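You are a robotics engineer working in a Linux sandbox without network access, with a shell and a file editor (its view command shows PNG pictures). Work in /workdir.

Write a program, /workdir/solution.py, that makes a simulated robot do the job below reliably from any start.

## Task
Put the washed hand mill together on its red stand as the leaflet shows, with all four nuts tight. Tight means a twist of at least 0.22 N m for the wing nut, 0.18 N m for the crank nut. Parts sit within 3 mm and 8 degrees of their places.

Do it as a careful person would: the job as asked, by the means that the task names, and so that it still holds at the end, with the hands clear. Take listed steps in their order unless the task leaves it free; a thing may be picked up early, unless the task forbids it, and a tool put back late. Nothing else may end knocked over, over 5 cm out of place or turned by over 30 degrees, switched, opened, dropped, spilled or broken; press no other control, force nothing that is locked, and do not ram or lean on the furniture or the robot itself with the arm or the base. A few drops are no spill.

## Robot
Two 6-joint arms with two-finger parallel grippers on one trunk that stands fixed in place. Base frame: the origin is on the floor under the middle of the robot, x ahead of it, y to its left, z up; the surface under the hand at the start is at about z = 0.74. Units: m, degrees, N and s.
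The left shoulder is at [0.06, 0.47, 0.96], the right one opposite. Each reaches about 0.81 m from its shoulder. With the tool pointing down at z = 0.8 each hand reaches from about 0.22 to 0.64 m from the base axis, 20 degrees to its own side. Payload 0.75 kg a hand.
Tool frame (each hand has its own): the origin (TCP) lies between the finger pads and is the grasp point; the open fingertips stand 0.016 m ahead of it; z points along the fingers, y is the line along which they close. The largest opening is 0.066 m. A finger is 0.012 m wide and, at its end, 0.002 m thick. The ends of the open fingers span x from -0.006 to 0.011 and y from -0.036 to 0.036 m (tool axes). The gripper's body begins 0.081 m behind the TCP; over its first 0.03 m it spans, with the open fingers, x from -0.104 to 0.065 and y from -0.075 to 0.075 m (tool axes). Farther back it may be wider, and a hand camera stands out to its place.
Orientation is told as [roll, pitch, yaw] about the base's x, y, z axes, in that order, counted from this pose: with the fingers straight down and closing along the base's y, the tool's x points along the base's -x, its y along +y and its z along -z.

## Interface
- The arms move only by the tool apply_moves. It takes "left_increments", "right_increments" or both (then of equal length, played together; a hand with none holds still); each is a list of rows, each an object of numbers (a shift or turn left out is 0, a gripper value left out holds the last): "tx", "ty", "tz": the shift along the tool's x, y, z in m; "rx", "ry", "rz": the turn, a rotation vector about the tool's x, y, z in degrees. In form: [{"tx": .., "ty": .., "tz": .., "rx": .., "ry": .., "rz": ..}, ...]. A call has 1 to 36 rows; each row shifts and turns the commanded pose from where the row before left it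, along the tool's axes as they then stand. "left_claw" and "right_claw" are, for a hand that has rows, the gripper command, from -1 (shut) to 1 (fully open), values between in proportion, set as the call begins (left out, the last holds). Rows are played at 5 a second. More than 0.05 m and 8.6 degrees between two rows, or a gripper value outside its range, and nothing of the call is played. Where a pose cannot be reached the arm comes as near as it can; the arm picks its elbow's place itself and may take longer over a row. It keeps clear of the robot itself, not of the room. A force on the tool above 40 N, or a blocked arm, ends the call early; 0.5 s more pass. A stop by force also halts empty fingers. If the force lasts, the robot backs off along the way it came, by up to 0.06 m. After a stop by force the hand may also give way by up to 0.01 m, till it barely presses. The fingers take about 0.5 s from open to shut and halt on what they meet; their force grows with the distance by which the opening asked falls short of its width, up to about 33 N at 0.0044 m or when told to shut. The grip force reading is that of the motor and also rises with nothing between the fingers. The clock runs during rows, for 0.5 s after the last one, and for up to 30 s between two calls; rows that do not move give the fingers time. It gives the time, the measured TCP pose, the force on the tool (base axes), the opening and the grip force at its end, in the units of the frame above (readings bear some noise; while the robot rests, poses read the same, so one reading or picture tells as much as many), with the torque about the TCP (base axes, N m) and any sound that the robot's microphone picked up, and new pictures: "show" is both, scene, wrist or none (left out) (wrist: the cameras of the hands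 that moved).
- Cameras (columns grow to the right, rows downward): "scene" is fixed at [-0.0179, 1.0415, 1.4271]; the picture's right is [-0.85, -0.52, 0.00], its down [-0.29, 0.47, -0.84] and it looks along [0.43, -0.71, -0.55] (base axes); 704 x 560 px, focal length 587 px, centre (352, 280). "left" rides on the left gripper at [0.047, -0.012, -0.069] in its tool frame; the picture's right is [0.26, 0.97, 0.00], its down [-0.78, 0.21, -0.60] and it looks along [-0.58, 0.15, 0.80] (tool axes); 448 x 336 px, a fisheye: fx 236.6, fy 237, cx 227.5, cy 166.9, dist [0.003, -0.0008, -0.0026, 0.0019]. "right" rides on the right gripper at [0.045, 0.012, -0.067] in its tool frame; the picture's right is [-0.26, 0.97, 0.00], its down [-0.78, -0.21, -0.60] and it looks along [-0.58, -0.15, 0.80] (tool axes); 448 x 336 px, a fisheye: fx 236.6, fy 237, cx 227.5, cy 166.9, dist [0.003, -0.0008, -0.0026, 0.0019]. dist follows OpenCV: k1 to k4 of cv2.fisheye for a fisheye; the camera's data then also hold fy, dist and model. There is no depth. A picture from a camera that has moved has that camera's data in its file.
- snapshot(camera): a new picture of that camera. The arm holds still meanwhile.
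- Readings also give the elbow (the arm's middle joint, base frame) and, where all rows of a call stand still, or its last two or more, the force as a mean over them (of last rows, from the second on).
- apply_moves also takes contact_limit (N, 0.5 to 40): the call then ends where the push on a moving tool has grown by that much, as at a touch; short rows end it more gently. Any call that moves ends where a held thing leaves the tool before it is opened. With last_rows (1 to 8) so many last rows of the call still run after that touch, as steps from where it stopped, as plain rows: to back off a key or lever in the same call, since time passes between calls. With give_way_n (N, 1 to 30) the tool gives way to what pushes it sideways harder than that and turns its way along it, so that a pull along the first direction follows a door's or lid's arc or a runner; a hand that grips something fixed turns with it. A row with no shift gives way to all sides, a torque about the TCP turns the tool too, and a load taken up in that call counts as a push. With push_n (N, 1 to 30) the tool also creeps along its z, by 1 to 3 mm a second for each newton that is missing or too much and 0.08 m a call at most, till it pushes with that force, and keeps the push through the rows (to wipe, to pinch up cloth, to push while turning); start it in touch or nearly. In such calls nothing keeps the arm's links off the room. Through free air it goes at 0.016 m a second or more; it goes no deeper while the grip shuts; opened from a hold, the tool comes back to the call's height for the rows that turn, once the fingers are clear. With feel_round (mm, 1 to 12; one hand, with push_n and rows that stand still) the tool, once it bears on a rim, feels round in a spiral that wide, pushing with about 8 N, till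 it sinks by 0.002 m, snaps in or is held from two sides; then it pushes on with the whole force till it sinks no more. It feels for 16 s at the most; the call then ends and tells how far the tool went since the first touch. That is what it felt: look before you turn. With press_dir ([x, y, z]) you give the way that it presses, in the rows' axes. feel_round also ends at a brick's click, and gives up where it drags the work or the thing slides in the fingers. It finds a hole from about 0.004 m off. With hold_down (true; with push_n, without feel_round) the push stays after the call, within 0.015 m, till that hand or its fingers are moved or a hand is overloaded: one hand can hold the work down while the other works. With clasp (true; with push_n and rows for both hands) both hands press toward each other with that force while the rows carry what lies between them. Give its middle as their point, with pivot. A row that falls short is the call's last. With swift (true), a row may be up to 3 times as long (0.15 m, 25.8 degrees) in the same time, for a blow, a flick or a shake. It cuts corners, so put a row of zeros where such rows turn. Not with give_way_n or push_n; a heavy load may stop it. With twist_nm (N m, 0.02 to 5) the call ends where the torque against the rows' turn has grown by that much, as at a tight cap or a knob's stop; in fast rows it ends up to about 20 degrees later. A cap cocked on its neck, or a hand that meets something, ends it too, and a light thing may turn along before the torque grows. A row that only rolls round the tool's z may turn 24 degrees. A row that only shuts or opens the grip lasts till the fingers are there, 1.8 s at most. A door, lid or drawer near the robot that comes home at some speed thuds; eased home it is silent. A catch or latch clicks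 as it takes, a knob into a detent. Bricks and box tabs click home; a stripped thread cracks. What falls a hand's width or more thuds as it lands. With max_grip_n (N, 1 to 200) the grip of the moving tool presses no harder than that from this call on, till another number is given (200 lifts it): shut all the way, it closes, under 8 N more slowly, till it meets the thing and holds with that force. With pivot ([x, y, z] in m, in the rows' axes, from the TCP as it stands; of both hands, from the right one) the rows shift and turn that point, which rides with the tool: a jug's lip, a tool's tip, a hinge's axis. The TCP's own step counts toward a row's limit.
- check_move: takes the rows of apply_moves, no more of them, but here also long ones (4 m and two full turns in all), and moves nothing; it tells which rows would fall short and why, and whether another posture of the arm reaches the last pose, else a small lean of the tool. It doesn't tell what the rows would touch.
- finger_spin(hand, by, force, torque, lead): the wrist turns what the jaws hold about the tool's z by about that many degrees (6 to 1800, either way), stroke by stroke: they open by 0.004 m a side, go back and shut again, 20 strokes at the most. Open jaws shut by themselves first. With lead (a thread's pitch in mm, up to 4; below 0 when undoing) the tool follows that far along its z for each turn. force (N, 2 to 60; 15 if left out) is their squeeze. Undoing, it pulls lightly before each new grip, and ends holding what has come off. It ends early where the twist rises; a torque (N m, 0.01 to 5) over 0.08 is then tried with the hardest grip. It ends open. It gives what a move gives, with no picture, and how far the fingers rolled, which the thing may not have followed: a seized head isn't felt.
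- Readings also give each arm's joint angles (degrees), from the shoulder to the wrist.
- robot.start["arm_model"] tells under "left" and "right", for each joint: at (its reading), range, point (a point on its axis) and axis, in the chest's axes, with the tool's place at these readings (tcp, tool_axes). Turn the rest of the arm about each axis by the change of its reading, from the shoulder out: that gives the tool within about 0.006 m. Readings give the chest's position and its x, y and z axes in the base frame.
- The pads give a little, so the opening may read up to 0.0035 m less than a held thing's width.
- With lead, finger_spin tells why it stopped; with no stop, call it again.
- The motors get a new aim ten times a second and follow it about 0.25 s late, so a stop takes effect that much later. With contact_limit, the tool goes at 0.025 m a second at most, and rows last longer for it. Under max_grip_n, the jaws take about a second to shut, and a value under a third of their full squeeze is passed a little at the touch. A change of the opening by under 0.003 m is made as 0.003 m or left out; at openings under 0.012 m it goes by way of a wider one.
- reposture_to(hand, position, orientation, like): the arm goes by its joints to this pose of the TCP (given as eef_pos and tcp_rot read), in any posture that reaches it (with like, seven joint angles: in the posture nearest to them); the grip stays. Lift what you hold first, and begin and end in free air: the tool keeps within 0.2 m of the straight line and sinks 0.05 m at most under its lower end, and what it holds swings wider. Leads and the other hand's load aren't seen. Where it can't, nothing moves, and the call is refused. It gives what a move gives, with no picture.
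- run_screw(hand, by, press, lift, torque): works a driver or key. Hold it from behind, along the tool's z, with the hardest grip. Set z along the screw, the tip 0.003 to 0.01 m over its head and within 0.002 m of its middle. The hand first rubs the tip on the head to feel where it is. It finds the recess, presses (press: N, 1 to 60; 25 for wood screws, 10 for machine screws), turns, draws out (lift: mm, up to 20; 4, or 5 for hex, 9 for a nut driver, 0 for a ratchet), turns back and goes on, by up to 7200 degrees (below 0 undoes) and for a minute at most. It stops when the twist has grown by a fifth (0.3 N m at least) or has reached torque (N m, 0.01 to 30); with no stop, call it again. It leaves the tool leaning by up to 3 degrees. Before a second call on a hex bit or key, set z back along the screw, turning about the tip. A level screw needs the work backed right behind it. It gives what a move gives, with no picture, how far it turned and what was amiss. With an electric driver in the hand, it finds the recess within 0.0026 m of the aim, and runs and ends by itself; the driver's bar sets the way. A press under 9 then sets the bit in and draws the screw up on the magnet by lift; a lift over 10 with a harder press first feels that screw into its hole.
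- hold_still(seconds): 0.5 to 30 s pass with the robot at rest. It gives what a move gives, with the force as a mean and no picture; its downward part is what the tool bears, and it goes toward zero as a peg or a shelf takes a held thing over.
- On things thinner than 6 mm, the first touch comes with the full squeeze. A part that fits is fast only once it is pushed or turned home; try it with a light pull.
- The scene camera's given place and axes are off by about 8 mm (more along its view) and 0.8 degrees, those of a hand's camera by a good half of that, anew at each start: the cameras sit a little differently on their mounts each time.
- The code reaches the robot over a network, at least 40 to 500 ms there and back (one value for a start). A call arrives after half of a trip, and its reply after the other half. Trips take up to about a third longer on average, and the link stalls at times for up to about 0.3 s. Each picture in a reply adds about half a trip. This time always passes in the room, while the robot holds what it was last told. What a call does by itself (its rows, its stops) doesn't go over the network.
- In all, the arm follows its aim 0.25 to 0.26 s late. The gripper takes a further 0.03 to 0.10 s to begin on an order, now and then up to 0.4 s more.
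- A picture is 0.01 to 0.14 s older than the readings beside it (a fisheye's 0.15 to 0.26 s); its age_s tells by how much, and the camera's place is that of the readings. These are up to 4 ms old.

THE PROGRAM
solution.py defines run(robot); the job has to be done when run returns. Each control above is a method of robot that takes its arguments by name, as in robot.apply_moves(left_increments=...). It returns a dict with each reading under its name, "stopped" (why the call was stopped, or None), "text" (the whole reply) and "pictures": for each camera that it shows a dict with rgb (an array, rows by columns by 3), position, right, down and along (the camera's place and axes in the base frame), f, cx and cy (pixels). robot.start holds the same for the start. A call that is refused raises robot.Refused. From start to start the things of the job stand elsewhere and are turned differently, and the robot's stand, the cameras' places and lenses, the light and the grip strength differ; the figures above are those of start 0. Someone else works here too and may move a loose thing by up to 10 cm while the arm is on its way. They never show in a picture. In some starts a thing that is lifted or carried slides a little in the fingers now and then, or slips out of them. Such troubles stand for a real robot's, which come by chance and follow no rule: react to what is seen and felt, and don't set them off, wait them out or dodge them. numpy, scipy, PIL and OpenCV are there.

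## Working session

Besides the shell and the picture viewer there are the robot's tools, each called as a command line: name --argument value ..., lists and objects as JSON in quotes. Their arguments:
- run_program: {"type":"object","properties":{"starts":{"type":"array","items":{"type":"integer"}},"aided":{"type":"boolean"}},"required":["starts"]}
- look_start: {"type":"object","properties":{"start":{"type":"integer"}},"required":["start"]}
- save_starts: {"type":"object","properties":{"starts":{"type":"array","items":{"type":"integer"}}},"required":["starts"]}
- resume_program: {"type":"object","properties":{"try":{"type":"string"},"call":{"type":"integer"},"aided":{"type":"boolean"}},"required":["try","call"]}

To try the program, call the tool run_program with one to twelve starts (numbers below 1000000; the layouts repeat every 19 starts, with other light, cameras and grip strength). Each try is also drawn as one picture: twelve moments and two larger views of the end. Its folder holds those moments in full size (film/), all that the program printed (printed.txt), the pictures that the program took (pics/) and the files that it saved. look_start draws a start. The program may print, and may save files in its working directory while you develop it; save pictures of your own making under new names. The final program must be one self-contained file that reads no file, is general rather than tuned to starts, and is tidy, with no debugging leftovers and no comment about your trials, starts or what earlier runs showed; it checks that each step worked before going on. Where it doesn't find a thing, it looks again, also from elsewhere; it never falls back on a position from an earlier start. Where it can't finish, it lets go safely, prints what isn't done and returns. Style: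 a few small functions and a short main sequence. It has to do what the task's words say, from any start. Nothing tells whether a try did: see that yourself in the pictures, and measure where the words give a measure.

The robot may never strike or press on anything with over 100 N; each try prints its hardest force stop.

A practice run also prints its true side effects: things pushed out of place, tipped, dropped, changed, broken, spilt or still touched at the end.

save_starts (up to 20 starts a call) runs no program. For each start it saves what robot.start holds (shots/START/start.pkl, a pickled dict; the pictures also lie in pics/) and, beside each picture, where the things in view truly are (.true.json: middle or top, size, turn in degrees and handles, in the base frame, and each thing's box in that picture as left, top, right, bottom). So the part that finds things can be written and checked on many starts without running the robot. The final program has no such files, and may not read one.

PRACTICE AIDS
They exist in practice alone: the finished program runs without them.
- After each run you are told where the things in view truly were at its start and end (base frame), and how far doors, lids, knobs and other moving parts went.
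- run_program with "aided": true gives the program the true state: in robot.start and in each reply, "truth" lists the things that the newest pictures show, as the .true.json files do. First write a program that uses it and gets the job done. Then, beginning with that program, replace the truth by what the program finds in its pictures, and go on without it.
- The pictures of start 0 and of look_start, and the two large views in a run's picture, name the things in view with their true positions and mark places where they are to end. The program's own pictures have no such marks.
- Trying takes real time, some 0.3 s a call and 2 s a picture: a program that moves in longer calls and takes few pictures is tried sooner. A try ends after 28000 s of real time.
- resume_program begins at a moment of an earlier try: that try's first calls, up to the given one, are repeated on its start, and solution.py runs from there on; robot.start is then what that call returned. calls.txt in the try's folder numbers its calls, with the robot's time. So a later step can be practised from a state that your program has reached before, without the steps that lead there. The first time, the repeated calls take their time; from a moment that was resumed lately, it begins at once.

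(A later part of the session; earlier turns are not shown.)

```bash
cd /workdir && cat src/h_plan.py src/i_bench.py
```

```text
# ---------------------------------------------------------------- planning

TRUNK = np.maximum(0.125 * (X < 0.187), ((X < 0.17) & (abs(Y) < 0.2))
                   * (0.23 + np.sqrt(np.maximum(0.17 ** 2 - X ** 2 - Y ** 2, 0)))).astype(np.float32)
BODY = Shape(box(-20, 20, 75, -100, -81), slab([(38, -74), (55, -61), (68, -79), (51, -96), (20, -96), (20, -84)], 24),
             box(-104, -20, 24, -145, -95), box(-35, 35, 40, -200, -100), step=11 * MM).skin
FINGER_TIP = SHAPES['finger'].skin[SHAPES['finger'].skin[:, 2] > -8 * MM]
FINGER_ROOT = SHAPES['finger'].skin[SHAPES['finger'].skin[:, 2] <= -8 * MM][::5]
FOREARM_SKIN = Shape(box(-24, 24, 34, -90, 24), box(-34, 34, 34, -240, -90), step=14 * MM).skin
Plan = namedtuple('Plan', 'cost arm grip hold gap goal', defaults=[np.inf] + 5 * [None])


def both(points, gap):
    """Points of one finger, on both fingers at this opening."""
    points = points + (0, gap / 2, 0)
    return np.vstack([points, points * (1, -1, 1)])


def hand_points(*gaps):
    return np.vstack([BODY[::2], *(both(np.vstack([FINGER_ROOT[::3], FINGER_TIP[::10]]), gap) for gap in gaps)])


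def spots(poses, points):
    """Where the points lie at each of many poses."""
    poses = poses.astype(np.float32)
    return points.astype(np.float32) @ poses[:, :3, :3].swapaxes(1, 2) + poses[:, None, :3, 3]


class Terrain:
    """The heights of what stands on the table, widened by several margins."""
    MARGINS = {0: 0.0, 1: 1.5 * MM, 2: 3.5 * MM, 4: 6.5 * MM, 7: 12 * MM, 11: 20 * MM}

    def __init__(self, things, keep_off):
        heights = np.max([height_map(things), keep_off, TRUNK], 0)
        heights = np.where(heights > 0, heights + TABLE, 0).astype(np.float32)
        self.layers = [(cv2.dilate(heights, disc(radius)), margin) for radius, margin in self.MARGINS.items()]

    def room(self, points):
        """For each set of points, its distance from the things, up to 25 mm."""
        over, room = np.ravel_multi_index(cells(points), CELLS), np.full(len(points), 25 * MM)
        for layer, margin in self.layers:
            room = np.minimum(room, np.maximum((points[..., 2] - layer.take(over)).min(1), margin))
        return room

    def arm_room(self, arm, q, points):
        """The same for the forearm and for points that ride with the tool, with the table counted in."""
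        rooms = []
        for some in np.array_split(q, len(q) // 200 + 1):
            tools = arm.tool(some)
            forearms = tools @ shift(z=-HAND) @ turn(-some[:, 5]) @ turn(-some[:, 4], 1)
            places = np.hstack([spots(tools, points), spots(forearms, FOREARM_SKIN)])
            rooms.append(np.minimum(self.room(places), places[..., 2].min(1) - TABLE))
        return np.concatenate(rooms)


def strain(q):
    """How awkward postures are: near a joint's limit, or stretched; infinite where they cannot be taken."""
    margin = np.minimum(q - LIMITS[0], LIMITS[1] - q) / DEG
    cost = (np.clip(1 - margin / (10, 10, 30, 25, 20, 25), 0, 1) ** 2).sum(-1) * 2 + (q[..., 5] / np.pi) ** 2 * 0.2
    return np.where(margin.min(-1) > 0.8, cost, np.inf)


def slant(tools):
    """The angle between the fingers and straight down."""
    return np.arccos(np.clip(-tools[..., 2, 2], -1, 1))


def risk(arm, start, end, terrain, points):
    """The cost of a move, for the points that ride with the tool: very high where they would strike something, high
    where they come near it, and higher for a load that would fall far or onto other things."""
    ends = spots(arm.tool(np.linspace(start, end, 5)), points[::20])
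    way = np.linspace(start, end, int(norm(np.diff(ends, axis=0), axis=2).max() * 4 / (12 * MM)) + 2)
    room, places = terrain.arm_room(arm, way, points), arm.tool(way)[:, :3, 3]
    fall = ends[..., 2].min(1).mean() - TABLE + 0.1 * np.mean(terrain.layers[-1][0][cells(places)] > 0)
    cost = norm(places[-1] - places[0]) * (1 + 60 * fall * bool(arm.load)) + (np.clip(1 - room / 0.02, 0, 1) ** 2).sum()
    return cost, room < 3 * MM


def ways_up(arm, q, terrain, points):
    """Postures over this one, drawn back where they would be out of reach, with the costs of getting there."""
    tool, ways = arm.tool(q), [(0.0, q)]
    back = -unit((tool[:3, 3] - arm.shoulder[:3, 3]) * (1, 1, 0))
    for rise in np.arange(0.04, min(0.34, 1.15 - tool[2, 3]), 0.04):
        above = arm.joints(np.array([shift(*(rise * UP + b * back)) @ tool for b in np.arange(0, rise + 0.01, 0.02)]))
        for way in above[arm.reachable(above)][:1]:
            cost, tight = risk(arm, q, way, terrain, points)
            ways.append((cost + 100 * tight[tight.argmin():].sum(), way))
    return ways


def waypoints(arm, goal, terrain, points):
    """For each stage of the way to a goal: free postures at several heights, on the way and beside it."""
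    way = (arm.tool(goal) - arm.tool())[:3, 3]
    aside = unit(np.cross(UP, way))
    for q in np.linspace(arm.q, goal, int(norm(way[:2]) / 0.07) + 2)[1:-1]:
        lowest = carry(arm.tool(q), points)[:, 2].min() - TABLE
        stage = arm.joints(np.array([shift(*(side * MM * aside + (height * MM - lowest) * UP)) @ arm.tool(q)
                                     for side in range(-105, 106, 35) for height in (22, 45, 75, 110, 150, 215)]))
        stage = stage[np.isfinite(strain(stage)) & (abs(stage[:, 5] - q[5]) < 1)]
        stage = stage[terrain.arm_room(arm, stage, points) > 10 * MM] if len(stage) else stage
        if len(stage):
            yield [(0.0, q) for q in stage]


def route(arm, goal, terrain, points):
    """Postures that lead to a goal clear of everything. A load is carried low, and round what stands in the way."""
    paths = [(cost, [arm.q, q]) for cost, q in ways_up(arm, arm.q, terrain, points)]
    for stage in [*(waypoints(arm, goal, terrain, points) if arm.load else []), ways_up(arm, goal, terrain, points)]:
        longer, heads = [], arm.tool(np.array([path[-1] for _, path in paths]))[:, :3, 3]
        for extra, q in stage:
            best, bounds = (np.inf, []), norm(heads - arm.tool(q)[:3, 3], axis=1) + [cost for cost, _ in paths]
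            for k in itertools.takewhile(lambda k: bounds[k] < best[0], np.argsort(bounds)):
                cost, tight = risk(arm, paths[k][1][-1], q, terrain, points)
                best = min(best, (paths[k][0] + cost + 100 * tight.sum(), paths[k][1] + [q]), key=cheapest)
            longer.append((best[0] + extra, best[1]))
        paths = longer
    cost, path = min(paths, key=cheapest)
    if cost > 100:
        raise Blocked('there is no free way for the arm')
    return [q for last, q in zip(path, [*path[1:], goal]) if abs(q - last).max() > 1e-6]


class Grip:
    """A way to pinch a part, in millimetres and degrees in its own frame: at which height, how wide it is there, how
    far the fingertips reach past that point and from which sides. A wall is pinched at a `radius` and has a `slope`;
    a blade is pinched so far `along`; a knob stands `aside`. `middle` is the point across the fingers that meets the part. `tilts` bounds the hand's
    tilt against the part's axis; below zero the camera comes round to see the part's lower end."""

    def __init__(self, z, width, past=5, sides=range(0, 360, 5), radius=0, slope=0, along=0, aside=0, middle=2.5,
                 squeeze=200, tilts=(-176, 176)):
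        self.width, self.sides, self.squeeze, self.tilts = width * MM, np.radians(sides), squeeze, tilts
        self.origin, self.point = shift(aside * MM), shift(along * MM, radius * MM, z * MM) @ turn(-slope * DEG, 0)
        self.pinch = shift(middle * MM, 0, TIP - past * MM)
        self.release = np.clip(self.width + 6 * MM, 14 * MM, OPENING)
        self.rolls = (0, np.pi) if radius or slope or along else (0,)

    def tools(self, limit, fine):
        """The tool's poses in the part's frame, tilted up to a limit. A tilted fingertip is drawn back a little."""
        tilts = np.arange(max(self.tilts[0], -limit), min(self.tilts[1], limit) + 1, 2 if fine else 8) * DEG
        back = np.reshape([shift(z=-min(2.5 * abs(np.sin(2 * tilt)), 1.5) * MM) for tilt in tilts], (-1, 4, 4))
        sides = turn(self.sides if fine or len(self.sides) < 13 else self.sides[::3])[:, None]
        return np.concatenate([self.origin @ sides @ self.point @ turn(np.pi + tilts, 1) @ turn(roll)
                               @ inv(self.pinch) @ back for roll in self.rolls]).reshape(-1, 4, 4)


FLATS, CORNERS = range(0, 360, 60), range(30, 390, 60)
GRIPS = {
    'bush': [Grip(24.5, 34)],
    'shaft': [Grip(122, 16, 8, FLATS, tilts=(-24, 16)), Grip(88, 16, 7, FLATS, tilts=(-56, -32)),
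              Grip(88, 17, 7, CORNERS, tilts=(-56, -32))],
    'sweeper': [Grip(18, 32, 5, CORNERS)],
    'round plate': [Grip(13.5, 31.2)],
    'auger': [Grip(31, 34, 8, tilts=(-56, -16))],
    'guard': [Grip(34, 4, 6, range(135, 410, 5), 56)],
    'spacer': [Grip(18, 18, 8)],
    'eared plate': [Grip(13.5, 58)],
    'buffer': [Grip(5.5, 22, 4, squeeze=8)],
    'wing nut': [Grip(6.5, 17.5, 4.5, (0, 180), middle=0.7)],
    'hopper': [Grip(62, 3, 7, radius=51.3, slope=21.6)],
    'crank': [Grip(7.5, 26, 5, [*range(-30, 45, 5), *range(150, 215, 5)])],
    'crank nut': [Grip(12.5, 31.4, middle=0.7)],
}
# These serve only to move a part about on the table.
SPARE_GRIPS = {
    'bush': [Grip(10, 23.4), Grip(14, 28, 3, slope=90)],
    'shaft': [Grip(80, 16.5, 6, range(0, 360, 30), tilts=(-144, -32))],
    'sweeper': [Grip(21, 32, 2.5), *(Grip(6, 4, 6, (30, 150, 270), along=at, tilts=(104, 256)) for at in (28, 42))],
    'round plate': [Grip(3.5, 39, 4, FLATS, 28.5, tilts=(104, 256))],
    'eared plate': [Grip(3.5, 26, 4, (90, 210, 330), 37, tilts=(104, 256))],
    'auger': [Grip(31, 34, 8), Grip(20, 34, 6)],
    'spacer': [Grip(21, 18, 3)],
    'wing nut': [Grip(18, 38.6, 5, (90, 270)), Grip(6, 12, 4, [0], slope=90)],
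    'crank': [Grip(37, 25, 6, [*range(45, 140, 5), *range(225, 320, 5)], aside=89.5)],
    'crank nut': [Grip(14.5, 31.4, 3)],
}
LIFT, MOST_SLANT = 40 * MM, 70 * DEG


def reach_costs(arm, tools, rise):
    """How awkward it is to come straight down to these poses from so far above."""
    cost = np.maximum(strain(arm.joints(tools)), 0.8 * strain(arm.joints(shift(z=rise) @ tools)))
    return np.where(slant(tools) < MOST_SLANT, cost + (slant(tools) / (35 * DEG)) ** 2, np.inf)


def ease(arm, points):
    """How awkward it is for an arm to pinch something at these points."""
    tools = np.array([turn(arm.bearing(points.T)) @ turn(np.pi - tilt, 1) for tilt in np.arange(0, 57, 7) * DEG])
    tools[..., :3, 3] = points
    return reach_costs(arm, tools, LIFT).min(0)


def crowding(arm, tools, gap, terrain, tip_terrain):
    """How tight it is for the hand at these poses; infinite where it would strike something."""
    tips = spots(tools, both(FINGER_TIP, gap))
    tip_room = np.where(tips[..., 2].min(1) > TABLE - 0.5 * MM, tip_terrain.room(tips), 0)
    room = terrain.arm_room(arm, arm.joints(tools), np.vstack([BODY, both(FINGER_ROOT, gap)]))
    cost = np.clip(1 - tip_room / (6 * MM), 0, 1) ** 2 + 1.5 * np.clip(1 - room / (12 * MM), 0, 1) ** 2
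    return np.where((tip_room > 0.5 * MM) & (room > 1.2 * MM), cost + 4 * (room < 2.5 * MM), np.inf)


def pickups(arms, thing, grips, others, keep_off):
    """The ways to take a thing: for each arm and grip a plan of arrays, without a goal."""
    terrains = Terrain([*others, thing], keep_off), Terrain(others, keep_off)
    for fine in (False, True):
        ways = []
        for arm, (rank, grip) in itertools.product(arms, enumerate(grips)):
            holds = grip.tools(360 if lean(thing.pose) > 30 * DEG else 56, fine)
            askew = np.arcsin(np.clip(abs((thing.pose @ holds)[:, 2, 1]), 0, 1)) * (thing.name != 'hopper')
            costs = reach_costs(arm, thing.pose @ holds, LIFT) + np.where(askew < 30 * DEG, 3 * askew ** 2, np.inf)
            holds, costs = holds[np.isfinite(costs)], costs[np.isfinite(costs)] + 0.3 * rank
            if len(holds):
                gaps = np.minimum(grip.width + np.array([18, 12, 7]) * MM, OPENING)
                tight = np.array([crowding(arm, thing.pose @ holds, gap, *terrains) + 0.3 * k for k, gap in enumerate(gaps)])
                ways.append(Plan(costs + tight.min(0), arm, grip, holds, gaps[tight.argmin(0)]))
        if least_cost(ways) < 2.5:
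            break
    return ways


def least_cost(ways):
    return min((way.cost.min() for way in ways), default=np.inf)


def best_plan(ways, goals, goal_costs, rise, terrain):
    """The cheapest pair of a way to take a thing and a goal to let it go at."""
    best = Plan()
    for costs, arm, grip, holds, gaps, _ in ways:
        some = np.flatnonzero(np.isfinite(costs))
        some = some[::len(some) * len(goals) // 4000000 + 1]
        slants = np.arccos(np.clip(-holds[some, :3, 2] @ goals[:, 2, :3].T, -1, 1))
        pairs = np.argwhere((slants < MOST_SLANT) & np.isfinite(goal_costs))
        rough = costs[some[pairs[:, 0]]] + goal_costs[pairs[:, 1]] + (slants[tuple(pairs.T)] / (35 * DEG)) ** 2
        pairs = pairs[np.argsort(rough)[:min((rough < best.cost).sum(), 200000)]]
        bounds = np.concatenate([reach_costs(arm, goals[goal] @ holds[some[k]], rise) + costs[some[k]] + goal_costs[goal]
                                 for k, goal in np.array_split(pairs.T, 20, 1)])
        order = np.argsort(bounds)[:np.isfinite(bounds).sum()]
        for batch in np.array_split(order, len(order) // 150 + 1)[:100]:
            if not len(batch) or bounds[batch[0]] > best.cost:
                break
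            hold, goal = some[pairs[batch, 0]], pairs[batch, 1]
            total = bounds[batch] + crowding(arm, goals[goal] @ holds[hold], grip.release, terrain, terrain)
            k = total.argmin()
            best = min(best, Plan(total[k], arm, grip, holds[hold[k]], gaps[hold[k]], goals[goal[k]]), key=cheapest)
    return best


# ---------------------------------------------------------------- looking, taking and putting down

SEARCH_ORDER = ('hopper', 'eared plate', 'round plate', 'guard', 'crank', 'sweeper', 'crank nut', 'block', 'bush',
                'spacer', 'auger', 'wing nut', 'buffer')
COUNTS = {'spacer': 3, 'buffer': 3, 'wing nut': 3}
HEAVY = ('round plate', 'eared plate')
AS_TAKEN, IN_FINGERS = spread(1, 0.5, 0.3, 0.3, 0.2, 3), spread(0.3, 0.1, 0.2, 0.1, 0.3, 0.3)
AS_SLIPPED = spread(0.7, 0.2, 0.5, 0.3, 2, 0.5)


def posture(arm, bearing, reach, height, out=0, side=0, roll=0):
    """Joint angles for a hand held over the table; degrees count toward the arm's own side."""
    return unchain(turn(bearing * DEG * arm.outward) @ shift(reach, 0, height - arm.shoulder[2, 3])
                   @ turn(side * DEG * arm.outward, 0) @ turn(np.pi - out * DEG, 1) @ turn(roll * DEG * arm.outward))


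def parking(arm):
    return posture(arm, 30, 0.3, 1.05)


def riding_points(arm, *gaps):
    """Points on the hand, at these openings or its present one, and on what it holds."""
    points = hand_points(*gaps or [arm.gap])
    if arm.load:
        skin = arm.load.shape.skin
        points = np.vstack([points, carry(inv(arm.hold), skin[::len(skin) // 700])])
    return points


class Bench:
    """The two arms and all that is known about the table. `mill` lists the stand and what is already on it,
    `keep_off` holds the heights of obstacles that have no model, `table` marks the table top and `ground` the part of it where the parts were laid out."""

    def __init__(self, robot):
        self.arms = [Arm(robot, 'right'), Arm(robot, 'left')]
        self.things, self.mill, self.table, self.ground = [], [], None, None
        self.keep_off = np.zeros(CELLS, np.float32)

    def others(self, *things):
        return [other for other in self.things if other not in things]

    def near(self, thing):
        return [other for other in self.others(thing)
                if norm(other.centre - thing.centre) < other.shape.radius + thing.shape.radius + 0.1]

    def terrain(self, *without):
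        return Terrain(self.others(*without), self.keep_off)

    def above(self, arm, pose, least, points, room=4 * MM):
        """The lowest pose, at least so far straight over this one, that leaves room for the riding points."""
        poses = np.array([shift(z=rise) @ pose for rise in np.arange(0, 0.24, 3 * MM)])
        poses = poses[:max(np.cumprod(arm.reachable(arm.joints(poses))).sum(), 1)]
        clear = self.terrain(arm.load).arm_room(arm, np.nan_to_num(arm.joints(poses)), points) > room
        clear[:int(least / (3 * MM))], clear[-1] = False, True
        return poses[clear.argmax()]

    def withdraw(self, arm, least):
        """Lifts a hand straight up until it is free to move on."""
        points = riding_points(arm) if arm.load else riding_points(arm, arm.gap, OPENING)
        pose = self.above(arm, arm.tool(), least, points, (11 if arm.load else 7) * MM)
        for _ in range(3):
            if arm.tool()[2, 3] < pose[2, 3] - 3.5 * MM:
                arm.glide(pose, 6 * MM if arm.load else 10 * MM)

    def move(self, arm, q, gap=None, **options):
        """Takes an arm, and what it holds, over everything to a posture. An empty hand sets its opening."""
        if not arm.reachable(q):
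            raise Blocked(f'the {arm.side} arm cannot reach that far')
        path = route(arm, q, self.terrain(arm.load), riding_points(arm, gap or arm.gap))
        pace = 40 if not arm.load else 6 if arm.load.name in HEAVY else 20
        arm.follow(path, pace * MM, claw=gap and claw(gap), **{'rest': 2, **options})

    def travel(self, arm, pose, gap=None, **options):
        """The same to a pose of the tool, once the other arm is out of the way."""
        for other in self.arms:
            if other is not arm and abs(other.q - parking(other)).max() > 6 * DEG:
                self.move(other, parking(other))
        self.move(arm, arm.joints(pose), gap, **options)

    def view_from(self, arm, pose):
        self.travel(arm, pose, OPENING, rest=3, show='wrist')
        return View(arm)

    def peek(self, point, radius, count):
        """Takes pictures of a place from several sides."""
        arm = min(self.arms, key=lambda arm: norm(arm.shoulder[:3, 3] - point))
        poses = np.array([shift(*point) @ turn(side) @ turn(np.pi - tilt, 1) @ turn(roll - side) @ shift(-8 * MM, 0, -away)
                          for away in 50 * MM + np.array([1.2, 2, 3, 4.5]) * radius
                          for side in arm.bearing(point) + np.arange(-90, 181, 45) * DEG
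                          for tilt in np.array([4, 18, 32, 46, 58]) * DEG for roll in np.arange(0, 360, 45) * DEG])
        costs = strain(arm.joints(poses)) + slant(poses) ** 2 + 8 * norm(poses[:, :3, 3] - point, axis=1)
        poses, costs = poses[np.isfinite(costs)], costs[np.isfinite(costs)]
        if not len(poses):
            return []
        costs[self.terrain().arm_room(arm, arm.joints(poses), hand_points(0, OPENING / 2, OPENING)[::2]) < 15 * MM] = np.inf
        sights, views = unit((poses @ arm.mount)[:, :3, 3] - point), []
        for _ in range(count + 3):
            if len(views) == count or not np.isfinite(costs).any():
                break
            k = np.argmin(costs + 0.15 * abs(arm.joints(poses) - arm.q).max(1))
            with suppress(Blocked):
                views.append(self.view_from(arm, poses[k]))
            costs = costs + 4 * np.clip(1 - norm(sights - sights[k], axis=1) / 0.7, 0, 1)
        return views

    def close_up(self, name, point, count=2):
        return self.peek(point, np.clip(SHAPES[name].radius, 20 * MM, 60 * MM), count)

    def survey(self):
        """Takes pictures of the whole table."""
        views = []
        for arm, bearings in zip(self.arms, ((8, -10, -27, -44, -61), (35, 12, -11, -34, -57))):
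            for stop in ([(a, 0.33, 0.97, -12, 0, 0) for a in bearings] + [(a, 0.53, 0.98, 12, 0, 155) for a in bearings[::-1]]
                         + [(a - 12, 0.42, 0.98, 8, 15, 80) for a in bearings[:3]]
                         + [(bearings[3], 0.5, 0.98, 20, 10, 60), (bearings[4] + 8, 0.5, 0.98, 20, -10, -60)]
                         + [(a + 8, 0.38, 1.02, 0, -18, -90) for a in bearings[3:0:-1]]):
                with suppress(Blocked):
                    views.append(self.view_from(arm, arm.tool(posture(arm, *stop))))
        return views

    def area(self):
        return (X > 0.22) & (X < 0.8) & (clearance(self.keep_off == 0) > 16 * MM)

    def explore(self):
        """Calibrates the arms, then finds the stand, the leaflet and the parts."""
        for _ in range(3):
            views = self.survey()
            calibrate(self.arms, views)
            search = Search(views, self.area())
            self.mill = [stand for _, stand in search.find('stand', 1, [])]
            if self.mill:
                break
        else:
            raise Missing('the stand is nowhere to be seen')
        self.things, parts = list(self.mill), []
        for name in SEARCH_ORDER:
            if name == 'crank':
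                self.keep_off = leaflet_heights(views, self.things)
                search.area = self.area()
            found = search.find(name, COUNTS.get(name, 1), self.things)
            if name == 'bush' and not (found and found[0][0] > SURE):
                found = search.find(name, 1, self.things, fallen=True)
            shaft = [(merit, Thing('shaft', thing.pose @ shift(z=4 * MM))) for merit, thing in found if name == 'block']
            parts = best_apart(parts + found + shaft)
            self.things = self.mill + [thing for _, thing in parts]
        self.ground = hull(height_map(self.things))
        self.table = hull(self.ground | table_top(views))

    def search(self, name, known, spot=None):
        """Finds a thing that is not among the known ones: round a spot if one is given, then all over the table."""
        for reach in [0.2] * (spot is not None) + [None, None]:
            area, found = (clearance(self.table) > 10 * MM) & (self.keep_off < 20 * MM), []
            if reach:
                area &= np.hypot(X - spot[0], Y - spot[1]) < reach
            views = self.peek(np.r_[spot[:2], TABLE + 20 * MM], 0.08, 5) if reach else self.survey()
            for point in sightings(views, name, known, self.keep_off, area, 4 if reach else 8) if views else []:
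                close = self.close_up(name, point, 3) or nearest_views(views, point) or views
                found = best_apart([*found, tumbled(name, close, point, known, self.keep_off)])
                if found[0][0] > SURE - 0.05:
                    break
            if found and found[0][0] > LIKELY + 0.03:
                return found[0][1]
        raise Missing(f'the {name} is nowhere to be seen')

    def loose(self, name):
        """A part of this name that is not yet on the mill."""
        if not any(thing.name == name for thing in self.others(*self.mill)):
            self.things.append(self.search(name, self.things))
        return next(thing for thing in self.others(*self.mill) if thing.name == name)

    def measure(self, thing):
        """Fixes the pose of a loose thing from close by, and tells whether it is there."""
        views, others, pose = self.close_up(thing.name, thing.centre), self.near(thing), thing.pose
        if thing.name in ('round plate', 'auger', 'shaft'):
            adjust(thing, views, spread(2, 2, 1, 0.1, 0.1, 5), others)
            best_turn(thing, views, others, range(0, 60, 12))
        merit = weigh(thing, views, others, height_map(others))
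        if LIKELY < merit < SURE - 0.08:
            better, fallen = tumbled(thing.name, views, thing.centre, others, self.keep_off)
            thing.pose = fallen.pose if better > merit + 0.08 else thing.pose
        thing.pose = thing.pose if merit > LIKELY else pose
        return merit > LIKELY

    def holder(self, thing):
        return next((arm for arm in self.arms if arm.load is thing), None)

    def locate(self, thing):
        """Measures a loose thing, wherever it has got to."""
        if self.holder(thing):
            self.see_load(self.holder(thing))
        elif not self.measure(thing):
            thing.pose = self.search(thing.name, self.others(thing), thing.centre).pose
            if not self.measure(thing):
                raise Trouble(f'the {thing.name} cannot be made out')

    def see_load(self, arm, leeway=IN_FINGERS):
        """Looks how the load lies in the fingers: as before, unless it fits much better as having slid or swung."""
        view, thing = arm.look(), arm.load
        if not arm.holds(arm.grip):
            raise Trouble(f'the {thing.name} has slipped from the fingers')
        tool = arm.tool(view.q)
        thing.pose = before = tool @ inv(arm.grasp)
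        pinch, others, trials = tool @ arm.grip.pinch, self.near(thing), []
        move, support = fit([thing], [view], pinch, leeway, others)
        arm.hold = inv(move @ before) @ tool
        drops = [0] if leeway is AS_TAKEN else range(0, 37 if thing.name == 'shaft' else 7, 3)
        for drop, swing in itertools.product(drops, range(-15, 16, 5)):
            slip = shift(z=-drop * MM) @ pinch @ turn(swing * DEG, 1) @ inv(pinch)
            move, better = fit([Thing(thing.name, slip @ before)], [view], pinch, AS_SLIPPED, others)
            trials.append((support + 0.12 - better, inv(move @ slip @ before) @ tool))
        cost, slipped = min(trials, key=cheapest)
        if cost < 0:
            arm.hold = arm.grasp = slipped
        thing.pose = tool @ inv(arm.hold)
        return view

    def see_mill(self, views, point, others, leeway=0.5):
        """Corrects the place of the whole mill, as it appears from where these pictures were taken."""
        move, _ = fit(self.mill, views, shift(*point), spread(leeway, leeway, leeway / 5, 0.003, 0.003, 0.05), others, 4)
        for thing in self.mill:
            thing.pose = move @ thing.pose
        return move

    def take(self, thing, plan):
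        """Pinches a thing as planned, and lifts it."""
        if self.holder(thing):
            return
        arm, grip, pose = plan.arm, plan.grip, thing.pose @ plan.hold
        tips, skin = carry(pose, TIP * UP), thing.skin
        rise = skin[norm((skin - tips)[:, :2], axis=1) < 35 * MM, 2].max() - tips[2]
        self.travel(arm, self.above(arm, pose, rise + 12 * MM, hand_points(plan.gap)), plan.gap)
        move, support = fit([thing], [arm.look()], shift(*thing.centre), spread(1, 1, 0.1, 0.1, 0.1, 1), self.near(thing))
        if support < 0.3:
            raise Trouble(f'the {thing.name} is not where it was')
        thing.pose = move @ thing.pose
        pose = thing.pose @ plan.hold
        arm.settle(shift(z=rise + 5 * MM) @ pose, 1.5 * MM, 3 * MM)
        arm.glide(shift(z=1.5 * MM) @ pose)
        arm.settle(pose, 1.4 * MM, 1.1 * MM)
        if not arm.shut(grip):
            raise Trouble(f'the fingers have missed the {thing.name}')
        centring = carry(inv(arm.tool()) @ pose, grip.pinch[:3, 3])[1] * arm.tool()[:3, 1] * (1, 1, 0)
        arm.load, arm.grip, arm.source, arm.doubt = thing, grip, thing.pose, 2.0
        arm.hold = arm.grasp = inv(shift(*-centring) @ thing.pose) @ arm.tool()
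        self.see_load(arm, AS_TAKEN)
        arm.grasp = arm.hold
        self.withdraw(arm, 30 * MM)
        self.see_load(arm)
        self.withdraw(arm, 0)

    def let_go(self, arm, rest, rise):
        """Opens the hand, counts on the load to come to rest at a pose, and leaves it."""
        arm.open(arm.grip.release)
        arm.load.pose, arm.load, arm.doubt = rest, None, 2.0
        self.withdraw(arm, rise)

    def set_down(self, arm, goal, rest):
        """Carries the load to a goal, and lets it go there."""
        self.travel(arm, self.above(arm, goal @ arm.hold, 25 * MM, riding_points(arm)))
        self.see_load(arm)
        arm.glide(shift(z=4 * MM) @ goal @ arm.hold)
        arm.glide(shift(z=-1.5 * MM) @ goal @ arm.hold, free=False)
        self.let_go(arm, rest, 30 * MM)

    def landing(self, arm):
        """The pose of the load if it came straight down on what is under it."""
        pose = arm.tool() @ inv(arm.hold)
        skin = carry(pose, arm.load.shape.skin)
        return shift(z=min((TABLE + height_map(self.others(arm.load))[cells(skin)] - skin[:, 2]).max(), 0)) @ pose

    def recover(self):
        """Gets the hands clear after a trouble. They keep what they still hold."""
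        for arm in self.arms:
            with suppress(Trouble):
                if arm.load and not arm.shut(arm.grip):
                    arm.load.pose, arm.load = self.landing(arm), None
                if abs(arm.q - parking(arm)).max() > 6 * DEG:
                    if not arm.load:
                        arm.open(arm.gap + 12 * MM)
                    self.withdraw(arm, 20 * MM)

    def empty_hands(self):
        """Takes what the hands still hold back to where it came from, or else lowers it onto what is under it."""
        for arm in self.arms:
            if arm.load:
                with self.attempt():
                    self.set_down(arm, arm.source, arm.source)
            if arm.load:
                with suppress(Trouble):
                    arm.glide(self.landing(arm) @ arm.hold, free=False)
                self.let_go(arm, arm.tool() @ inv(arm.hold), 30 * MM)

    @contextmanager
    def attempt(self):
        """Goes on after a trouble, with the hands clear."""
        try:
            yield
        except Trouble as trouble:
            print(f'Starting over, as {trouble}.')
            self.recover()

    def park(self):
        for arm in self.arms:
            self.move(arm, parking(arm))
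```

```bash
cd /workdir && cat src/j_mill.py
```

```text
# ---------------------------------------------------------------- the steps of the leaflet

ANY_TURN, SIXTHS = range(0, 360, 15), range(0, 360, 60)
CRANK_HEADING = -90 * DEG


class Step:
    """A part's place. Heights are those of its underside over the stand's, in millimetres: at its seat, at the
    narrow gates on its way down, clear of everything, and how far it may be left to slide down by itself.
    A nut also has the torque that it needs."""

    def __init__(self, name, seat, gates, clear, host='stand', turns=ANY_TURN, post=None, slide=0, torque=0):
        self.name, self.host, self.turns, self.post, self.slide, self.torque = name, host, turns, post, slide, torque
        self.seat, self.gates, self.clear = seat * MM, np.array(gates) * MM, clear * MM

    def axis(self, mill, height):
        """The upright frame on the part's way down at this height."""
        stand, host = mill[0].pose, named(mill, self.host).pose
        point = carry(host, (stand[2, 3] + height - host[2, 3]) * UP)
        if self.post is not None:
            point = carry(stand @ turn(self.post * DEG), (POST * MM, 0, height))
        return shift(*point) @ turn(heading(host if self.host == 'shaft' else stand))

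    def offset(self, mill, thing):
        """How far a thing is beside the axis, and over the seat."""
        miss = thing.pose[:3, 3] - self.axis(mill, self.seat)[:3, 3]
        return norm(miss[:2]), miss[2]

    def goals(self, mill):
        """The poses in which the part may be let go, and their costs."""
        seat, slides = self.axis(mill, self.seat), range(0, self.slide + 1, 4 if self.slide > 6 else 2)
        return (np.array([shift(z=slide * MM) @ seat @ turn(angle * DEG) for angle in self.turns for slide in slides]),
                np.array([slide / 15 for _ in self.turns for slide in slides]))


POSTS = (0, 120, 240)
STEPS = [
    Step('bush', 32, [50], 50, slide=6),
    Step('shaft', 34, [60], 60, 'bush', range(30, 390, 60)),
    Step('sweeper', 52, [186, 162], 186, 'shaft', SIXTHS, slide=48),
    Step('round plate', 75, [197, 173], 197, 'shaft', SIXTHS, slide=32),
    Step('auger', 93, [197, 173], 197, 'shaft', SIXTHS, slide=8),
    Step('guard', 44, [], 197, turns=[0], slide=20),
    *(Step('spacer', 60, [114], 114, post=post, slide=8) for post in POSTS),
    Step('eared plate', 86, [114], 197, turns=POSTS, slide=16),
    *(Step('buffer', 93, [114], 114, post=post, slide=4) for post in POSTS),
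    *(Step('wing nut', 102, [114], 114, post=post, torque=0.22) for post in POSTS),
    Step('hopper', 93, [105], 197, 'eared plate', slide=4),
    Step('crank', 173, [197, 185], 197, 'shaft', SIXTHS),
    Step('crank nut', 186.5, [197], 197, 'shaft', torque=0.18),
]


def named(things, name):
    return next(thing for thing in things if thing.name == name)


# ---------------------------------------------------------------- bringing parts within easy reach

EASY = 3.5


def ways_to_take(bench, thing, grips):
    """The ways to take a thing with these grips, or the one in which it is held already."""
    arm = bench.holder(thing)
    if arm:
        return [Plan(np.zeros(1), arm, grip, arm.hold[None], [arm.gap]) for grip in grips if grip is arm.grip]
    return pickups(bench.arms, thing, grips, bench.others(thing), bench.keep_off)


def all_grips(name):
    return GRIPS[name] + SPARE_GRIPS.get(name, [])


def direct_plan(bench, step, thing):
    ways = ways_to_take(bench, thing, GRIPS[thing.name])
    return best_plan(ways, *step.goals(bench.mill), step.clear - step.seat + 10 * MM, bench.terrain(thing))


def tipped(shape, rest, tilt):
    """A resting pose tipped up on the table, and how high its middle then is."""
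    pose = turn(tilt, 0) @ shift(*-carry(rest, shape.centre)) @ rest
    height = -carry(pose, shape.skin)[:, 2].min()
    return shift(z=TABLE + height) @ pose, height


def stances(thing):
    """Poses over the origin in which to let go of a thing, each with the pose in which it then comes to rest:
    as it lies now, or nearer to upright, which may fall as far short as its weight will make up for."""
    step = np.pi if thing.name in ('wing nut', 'crank') else 30 * DEG
    side = np.round(np.arctan2(*thing.pose[2, :2]) / step) * step
    for rest in resting_poses(thing.shape)[thing.name == 'shaft':]:
        righting = (lean(thing.pose) - lean(rest)) / DEG
        tilts = np.radians(max(righting - 128, 0) + np.array([0, 12, 24]) if righting > 45 else [0])
        rolls = np.arange(0, 359 * DEG, step) if righting > 45 and lean(thing.pose) > 150 * DEG else [side]
        for tilt, roll in itertools.product(tilts, rolls):
            (down, _), (pose, height), (_, farther) = [tipped(thing.shape, rest @ turn(roll), angle)
                                                       for angle in (0, tilt, tilt + 12 * DEG)]
            if (righting > -20 or thing.name == 'shaft') and (farther > height or not tilt):
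                yield pose, down, tilt


def stopovers(bench, step, thing, ways):
    """Goals on free parts of the table from which a part is easy to take further: poses, rests and costs."""
    room = clearance(np.maximum(height_map(bench.things), bench.keep_off) == 0) - thing.shape.radius
    free = np.argwhere(((room > 8 * MM) & (clearance(bench.ground) > 25 * MM))[::10, ::10]) * 10
    points = np.c_[CORNER + free * CELL, np.full(len(free), TABLE + 20 * MM)]
    seat = carry(bench.mill[0].pose, [(step.seat + 30 * MM) * UP])
    there = np.min([ease(way.arm, points) + way.cost.min() for way in ways], 0)
    onward = np.min([ease(arm, points) + np.minimum(ease(arm, seat), 9) for arm in bench.arms], 0)
    costs = onward + 2 * np.clip(1 - room[tuple(free.T)] / (60 * MM), 0, 1) ** 2
    costs += norm(points - thing.centre, axis=1) + norm(points - seat, axis=1)
    options = list(stances(thing))
    some = np.argsort(there + costs)[:30:1 if len(options) < 10 else 4]
    places = np.concatenate([shift(*points[k, :2]) @ turn(np.arange(0, 360, 30) * DEG) for k in some])
    halfway = places @ shift(z=TABLE + 10 * MM) @ turn(45 * DEG, 0) @ turn(np.pi, 1)
    righting = np.min([reach_costs(arm, halfway @ turn(roll * DEG), LIFT) for arm in bench.arms for roll in (90, -90)], 0)
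    costs = [np.repeat(costs[some], 12) + min(tilt / (17 * DEG), 1 + tilt) ** 2
             + (1 + 1.5 * lean(rest) ** 2 + righting if lean(rest) > 30 * DEG else 0) for _, rest, tilt in options]
    return [np.concatenate([places @ option[k] for option in options]) for k in (0, 1)] + [np.concatenate(costs)]


def ferry_plan(bench, step, thing, look_ahead=True):
    """The best move to a stopover, with the cost of the way on from there counted in, and the rest there."""
    ways, terrain = ways_to_take(bench, thing, all_grips(thing.name)), bench.terrain(thing)
    best, pose = (Plan(), None), thing.pose
    if least_cost(ways) == np.inf:
        return best
    goals, rests, costs = stopovers(bench, step, thing, ways)
    for _ in range(4):
        plan = best_plan(ways, goals, costs, LIFT, terrain)
        if plan.cost >= best[0].cost:
            break
        thing.pose = rest = rests[norm(goals - plan.goal, axis=(1, 2)).argmin()]
        onward = min(direct_plan(bench, step, thing).cost, 20) if look_ahead and lean(rest) < 30 * DEG else 0
        thing.pose = pose
        if plan.cost + onward < best[0].cost:
            best = plan._replace(cost=plan.cost + onward), rest
        if onward < 2:
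            break
        alike = np.exp(-norm(goals[:, :3, 3] - plan.goal[:3, 3], axis=1) / 0.05) * (1 + goals[:, :3, 0] @ plan.goal[:3, 0])
        costs = costs + 2 * alike
    return best


def ferry(bench, thing, plan, rest):
    bench.take(thing, plan)
    bench.set_down(plan.arm, plan.goal, rest)


def make_ready(bench, step, thing):
    """Moves a part about on the table, if need be, until it can be taken to its place; returns that plan.
    A part that is still held after a trouble is taken afresh, except for the shaft, which does not stand alone."""
    for _ in range(5):
        bench.locate(thing)
        plan = direct_plan(bench, step, thing)
        cost = plan.cost + 50 * bool(bench.holder(thing) and thing.name != 'shaft')
        detour, rest = ferry_plan(bench, step, thing) if cost > EASY else (Plan(), None)
        if cost < detour.cost + 1:
            return plan
        if not np.isfinite(detour.cost):
            break
        ferry(bench, thing, detour, rest)
    raise Trouble(f'the {thing.name} cannot be taken as it lies')


def hemmed_in_later(bench, steps):
    """The parts, with their steps, that are much easier to take now than once the mill has grown."""
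    mill, fixed = list(bench.mill), [thing for thing in bench.things if thing.name == 'block']
    for step, after in zip(steps, steps[1:] + [None]):
        if not after or after.name != step.name:
            for thing in [thing for thing in bench.others(*bench.mill) if thing.name == step.name != 'shaft']:
                later = least_cost(pickups(bench.arms, thing, all_grips(step.name), mill + fixed, bench.keep_off))
                if later > EASY and least_cost(ways_to_take(bench, thing, all_grips(step.name))) < later - 1:
                    yield step, thing
        mill.append(Thing(step.name, step.goals(mill)[0][0]))


def fetch_ahead(bench, steps):
    """Brings out the parts that the growing mill would hem in."""
    for step, thing in hemmed_in_later(bench, steps):
        for _ in range(3):
            with bench.attempt():
                bench.locate(thing)
                plan, rest = ferry_plan(bench, step, thing, look_ahead=False)
                if np.isfinite(plan.cost):
                    ferry(bench, thing, plan, rest)
                break
        bench.empty_hands()


# ---------------------------------------------------------------- putting parts on

PECKS = [(r * np.cos(2.4 * k), r * np.sin(2.4 * k)) for k, r in enumerate(np.r_[0, 0, 0.4:3.4:22j] * MM)]


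def look_down(bench, arm, step, height, lodging):
    """Corrects from one picture the poses of the load, of the mill, and of the part that is to take the load,
    which was last known at `lodging` on the stand."""
    view, host = bench.see_load(arm), named(bench.mill, step.host)
    host.pose = bench.mill[0].pose @ lodging
    bench.see_mill([view], step.axis(bench.mill, height)[:3, 3], [arm.load])
    if step.host != 'stand':
        move, _ = fit([host], [view], host.pose, spread(0.4, 0.4, 0.01, 0.01, 0.01, 1), bench.others(host), 4)
        host.pose = move @ host.pose


def enter(bench, arm, step, gate, angle):
    """Dips the load at a gate, each time after a fresh look and later a little to one side, until it sinks in."""
    def lower(depth, offset=(0, 0)):
        pose = shift(*offset) @ step.axis(bench.mill, gate - depth) @ turn(angle)
        arm.glide(pose @ arm.hold, 2.5 * MM, free=depth < 0)
        return step.axis(bench.mill, gate)[2, 3] - (arm.tool() @ inv(arm.hold))[2, 3]

    enough = 2.2 * MM if step.torque else 3.5 * MM
    lodging = inv(bench.mill[0].pose) @ named(bench.mill, step.host).pose
    for offset in PECKS:
        if lower(-5 * MM) < -15 * MM:
            raise Trouble(f'the {step.name} meets something over its place')
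        look_down(bench, arm, step, gate, lodging)
        lower(-2.5 * MM, offset)
        depth = lower(4.5 * MM, offset)
        if depth > enough or depth > 1.2 * MM and lower(7 * MM) > enough:
            return
    raise Trouble(f'the {step.name} does not go into its place')


def turning_range(bench, arm, step, angle):
    """The angles about its stud through which the hand can turn a held nut, in the order that tightens it."""
    angles = angle + np.arange(360, -361, -5) * DEG
    high, low = [arm.joints(step.axis(bench.mill, step.clear + rise) @ turn(angles) @ arm.hold) for rise in (15 * MM, -7 * MM)]
    good = (strain(high) < 3) & (abs(np.diff(high[:, 5], append=9)) < 1)
    good &= bench.terrain(arm.load).arm_room(arm, np.nan_to_num(low), BODY) > 4 * MM
    good[len(angles) // 2] = True
    bad = np.flatnonzero(np.r_[True, ~good[1:]])
    return angles[bad[bad < len(angles) // 2].max() + 1:bad[bad > len(angles) // 2].min()]


def fence_knob(bench, step, height):
    """Sets how high the hands keep over the knob's whole circle, for the crank goes round with its nut."""
    x, y = bench.mill[0].pose[:2, 3]
    if step.name == 'crank nut':
        bench.keep_off[abs(np.hypot(X - x, Y - y) - 89.5 * MM) < 14 * MM] = height


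def put_on(bench, step, thing):
    """Takes a part to its place and lets it go there; a nut gets its first turn."""
    fence_knob(bench, step, 0)
    plan = make_ready(bench, step, thing)
    arm, mill = plan.arm, bench.mill
    angle, release = heading(plan.goal) - heading(step.axis(mill, 0)), plan.goal[2, 3] - mill[0].pose[2, 3]
    bench.take(thing, plan)
    fence_knob(bench, step, 234 * MM)
    angles = turning_range(bench, arm, step, angle) if step.torque else np.array([angle])
    bench.travel(arm, bench.above(arm, step.axis(mill, step.clear) @ turn(angles[0]) @ arm.hold, 12 * MM, riding_points(arm)))
    for gate in step.gates:
        enter(bench, arm, step, gate, angles[0])
    if step.torque:
        arm.follow(arm.joints(step.axis(mill, step.clear - 7 * MM) @ turn(angles) @ arm.hold), free=False)
        bench.let_go(arm, step.axis(mill, step.clear - 4.5 * MM) @ turn(angles[-1]), 25 * MM)
    else:
        arm.glide(step.axis(mill, release) @ turn(angle) @ arm.hold, free=False)
        bench.let_go(arm, step.axis(mill, step.seat) @ turn(angle), max(step.clear - release, 20 * MM) + 10 * MM)


def height_over_seat(bench, step, thing):
    """Looks how far a part is from being down in its place; infinite where it is not on its way there."""
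    if step.offset(bench.mill, thing)[0] > 5 * MM:
        return np.inf
    seat = step.axis(bench.mill, step.seat)
    thing.pose = seat = seat @ turn(heading(thing.pose) - heading(seat))
    views, others, trials = bench.close_up(thing.name, thing.centre), bench.near(thing), []
    seat, tilt = bench.see_mill(views, thing.centre, [thing], 1) @ seat, 2 if thing.name == 'crank' else 0.3
    angles = range(0, 180, 20) if thing.name == 'wing nut' else [0]
    for angle, rise in itertools.product(angles, np.arange(0, step.clear - step.seat + 4 * MM, 4 * MM)):
        thing.pose = shift(z=rise) @ seat @ turn(angle * DEG)
        support = adjust(thing, views, spread(1, 1, 1, tilt, tilt, 1), others, 4)
        trials.append((0.05 * (rise > 0) - support, thing.pose, support))
        if trials[0][0] < -0.55:
            break
    _, thing.pose, support = min(trials, key=cheapest)
    if thing.name == 'shaft':
        best_turn(thing, views, others, range(0, 60, 12), spread(0.3, 0.3, 0.1, 0.1, 0.1, 4))
    return step.offset(bench.mill, thing)[1] if support > 0.33 else np.inf


# ---------------------------------------------------------------- nuts

PITCH, SPIN_GAP, FORK_GAP, STROKE = 1.3 * MM, 48 * MM, 21 * MM, 162 * DEG
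WRENCH_GRIPS = {'wing nut': Grip(13, 16.8, 6.5), 'crank nut': Grip(12.5, 31.4)}


def wrench_pose(nut, slope):
    """The tool's pose on a nut, with the fingers along an axis of the given slope."""
    grip = WRENCH_GRIPS[nut.name]
    return (shift(*(nut.pose @ grip.point)[:3, 3]) @ slope @ turn(heading(nut.pose)) @ turn(np.pi, 1)
            @ shift(z=-grip.pinch[2, 3]))


def wrench_posture(bench, step, nut):
    """The arm, and the least slope, with which the hand can roll all round a nut on its stud."""
    terrain = Terrain([thing for thing in bench.others(nut) if thing.name != 'buffer'], bench.keep_off)
    slopes = [(turn(side) @ turn(tilt, 1) @ turn(-side), tilt) for tilt in np.arange(0, 27) * DEG
              for side in np.arange(0, 360 if tilt else 1, 8) * DEG]
    best, seated = (np.inf,), Thing(nut.name, step.axis(bench.mill, step.seat))
    for arm, (slope, tilt) in itertools.product(bench.arms, slopes):
        tool = wrench_pose(seated, slope)
        cost = strain(arm.joints(shift(z=14 * MM) @ tool) * (1 - ROLL)) + tilt / (6 * DEG)
        if cost < best[0]:
            sweep = arm.joints(tool) * (1 - ROLL) + np.arange(-165, 166, 10)[:, None] * DEG * ROLL
            room = terrain.arm_room(arm, sweep, np.vstack([BODY, both(FINGER_ROOT, SPIN_GAP)])).min()
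            best = min(best, (cost + 4 * max(1 - room / (4 * MM), 0) + 100 * (room < 1 * MM), arm, slope), key=cheapest)
    if best[0] > 100:
        raise Trouble(f'there is no room to turn the {nut.name}')
    return best[1:]


def wrench_joints(arm, nut, slope, start):
    """The posture on a nut with the last joint at `start`, or for a wing nut at the next angle that suits its wings."""
    q = arm.joints(wrench_pose(nut, slope))
    q[5] = start + ((q[5] - start) % np.pi if nut.name == 'wing nut' else 0)
    return q


def approach_nut(bench, arm, nut, slope, start):
    pose = arm.tool(wrench_joints(arm, nut, slope, start))
    bench.travel(arm, bench.above(arm, pose, 25 * MM, hand_points(SPIN_GAP)), SPIN_GAP)
    arm.glide(shift(z=3 * MM) @ pose)


def meet_nut(bench, arm, step, nut, slope, start):
    """Rolls the open hand back, looks how far the nut has come, and closes in on it."""
    q, winged = wrench_joints(arm, nut, slope, start), nut.name == 'wing nut'
    arm.open(SPIN_GAP)
    arm.roll(q[5] - arm.q[5], rest=3, show='wrist')
    views, others = [View(arm)], bench.near(nut)
    nut.pose = bench.see_mill(views, nut.centre, [nut]) @ nut.pose
    if winged:
        nut.pose = shift(*step.axis(bench.mill, step.seat)[:2, 3], nut.pose[2, 3]) @ turn(heading(nut.pose))
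        best_turn(nut, views, others, range(0, 180, 15), spread(0.003, 0.003, 1, 0.01, 0.01, 8))
    else:
        adjust(nut, views, spread(0.7, 0.7, 1.5, 0.01, 0.01, 0.01), others)
    near = (1.8 if winged else 1.2) * MM
    arm.settle(arm.tool(wrench_joints(arm, nut, slope, max(q[5] - np.pi / 2 * winged, -STROKE))), near, near)
    if winged:
        arm.open(FORK_GAP)
    elif not arm.shut(WRENCH_GRIPS[nut.name]):
        raise Trouble(f'the fingers have missed the {nut.name}')


def screwed(nut, angle):
    return nut.pose @ shift(z=-PITCH * angle / (2 * np.pi)) @ turn(-angle)


def feel_tight(arm, end, torque):
    """Rolls on in small steps, up to an angle of the last joint, and tells whether the nut resists enough."""
    twists, tight = [0.0] * 3, False
    try:
        while not tight and arm.q[5] < end - 3 * DEG and len(twists) < 30:
            arm.roll(min(end - arm.q[5], np.clip(torque + 0.25 - twists[-1], 0.15, 0.4) * 28 * DEG))
            twists.append(arm.twist())
            tight = twists[-1] > torque + 0.18 or min(twists[-3:]) > torque + 0.06
        arm.roll(arm.q[5] - arm.order[5])
    except Trouble:
        return tight or not arm.reply['stopped']
    return tight


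def tighten_wing_nut(bench, arm, step, nut, slope):
    """Turns the wings with the fingers as a loose fork, slowly near the seat, until they resist."""
    for _ in range(25):
        meet_nut(bench, arm, step, nut, slope, -STROKE)
        start, pace = arm.q[5], 7 if step.offset(bench.mill, nut)[1] < 2.5 * MM else 16
        with suppress(Trouble):
            arm.roll(STROKE - start, pace=pace * DEG, twist_nm=0.15)
        tight = arm.reply['stopped'] and feel_tight(arm, STROKE, step.torque)
        nut.pose = screwed(nut, max(arm.q[5] - start - 35 * DEG, 0))
        arm.roll(-25 * DEG)
        if tight:
            return True
    return False


def tighten_crank_nut(bench, arm, step, nut, slope):
    """Runs the nut down in long strokes, and tightens it in careful ones. The shaft would turn along, so the hand
    brakes it by leaning it against its bush: gently in the long strokes, firmly in the careful ones, which are so
    short that the push stays on the flat of a finger."""
    inward, limit, firm = -unit((nut.centre - arm.shoulder[:3, 3]) * (1, 1, 0)), np.inf, 9
    for _ in range(30):
        careful = min(step.offset(bench.mill, nut)[1], limit) < 1.2 * MM
        meet_nut(bench, arm, step, nut, slope, -125 * DEG if careful else -STROKE)
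        start, height = arm.q[5], min(step.offset(bench.mill, nut)[1], limit)
        if careful:
            firm = min(firm + 0.7, 15)
            with arm.pressing(firm * inward - 2 * UP):
                if feel_tight(arm, start + 70 * DEG, step.torque):
                    return True
        else:
            angle, limit = np.clip((height - 0.8 * MM) / PITCH * 2 * np.pi, 20 * DEG, STROKE - start), 0
            with suppress(Trouble), arm.pressing(4.5 * inward - 3 * UP):
                arm.roll(angle, pace=14 * DEG, twist_nm=0.2)
                limit = height - 0.5 * PITCH * angle / (2 * np.pi)
        nut.pose = screwed(nut, arm.q[5] - start)
    return False


def tighten(bench, step, nut):
    """Screws a nut down, and tells whether it has become tight."""
    arm, slope = wrench_posture(bench, step, nut)
    approach_nut(bench, arm, nut, slope, -STROKE)
    tight = (tighten_wing_nut if nut.name == 'wing nut' else tighten_crank_nut)(bench, arm, step, nut, slope)
    arm.open(SPIN_GAP)
    bench.withdraw(arm, 30 * MM)
    return tight


def point_crank(bench, step):
    """Turns the shaft by its tight nut: first to settle it in the middle, then until the crank points as shown."""
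    crank, nut, angle = named(bench.mill, 'crank'), named(bench.mill, 'crank nut'), 300 * DEG
    bench.mill.remove(nut)
    arm, slope = wrench_posture(bench, step, nut)
    for _ in range(4):
        approach_nut(bench, arm, nut, slope, -angle / 2)
        meet_nut(bench, arm, step, nut, slope, -angle / 2)
        centring = shift(*(bench.mill[0].pose - nut.pose)[:2, 3])
        arm.glide(centring @ arm.tool(), free=False)
        arm.roll(angle, pace=14 * DEG, twist_nm=0.2)
        nut.pose = centring @ nut.pose
        arm.open(SPIN_GAP)
        bench.withdraw(arm, 30 * MM)
        crank.pose = step.axis(bench.mill, crank.pose[2, 3] - bench.mill[0].pose[2, 3])
        best_turn(crank, bench.peek(nut.centre, 0.06, 2), bench.near(crank), range(0, 360, 4))
        angle = wrap(heading(crank.pose) - heading(bench.mill[0].pose) - CRANK_HEADING)
        if abs(angle) < 4 * DEG:
            return
    raise Trouble('the crank does not point as the leaflet shows')


# ---------------------------------------------------------------- the job

def install(bench, step):
    """Gets one part into its place, starting over where something goes wrong."""
    thing, tight = bench.loose(step.name), not step.torque
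    for _ in range(9):
        with bench.attempt():
            height = height_over_seat(bench, step, thing)
            if tight and height < 2.8 * MM:
                return bench.mill.append(thing)
            if step.torque and height < step.clear - step.seat:
                tight = tighten(bench, step, thing)
            else:
                put_on(bench, step, thing)
    raise Trouble(f'the {step.name} could not be put in its place')


def run(robot):
    bench, steps = Bench(robot), list(STEPS)
    try:
        bench.park()
        bench.explore()
        while steps:
            if steps[0].name in ('bush', 'sweeper'):
                fetch_ahead(bench, steps)
            install(bench, steps[0])
            steps.pop(0)
        point_crank(bench, STEPS[-1])
        print('The mill is put together and its four nuts are tight.')
    except (Trouble, Missing, robot.Refused) as trouble:
        print(f'Stopped, as {trouble}. Not in place:', ', '.join(step.name for step in steps) or 'nothing')
    with suppress(Trouble, robot.Refused):
        bench.recover()
        bench.empty_hands()
    with suppress(Trouble, robot.Refused):
        bench.park()
```

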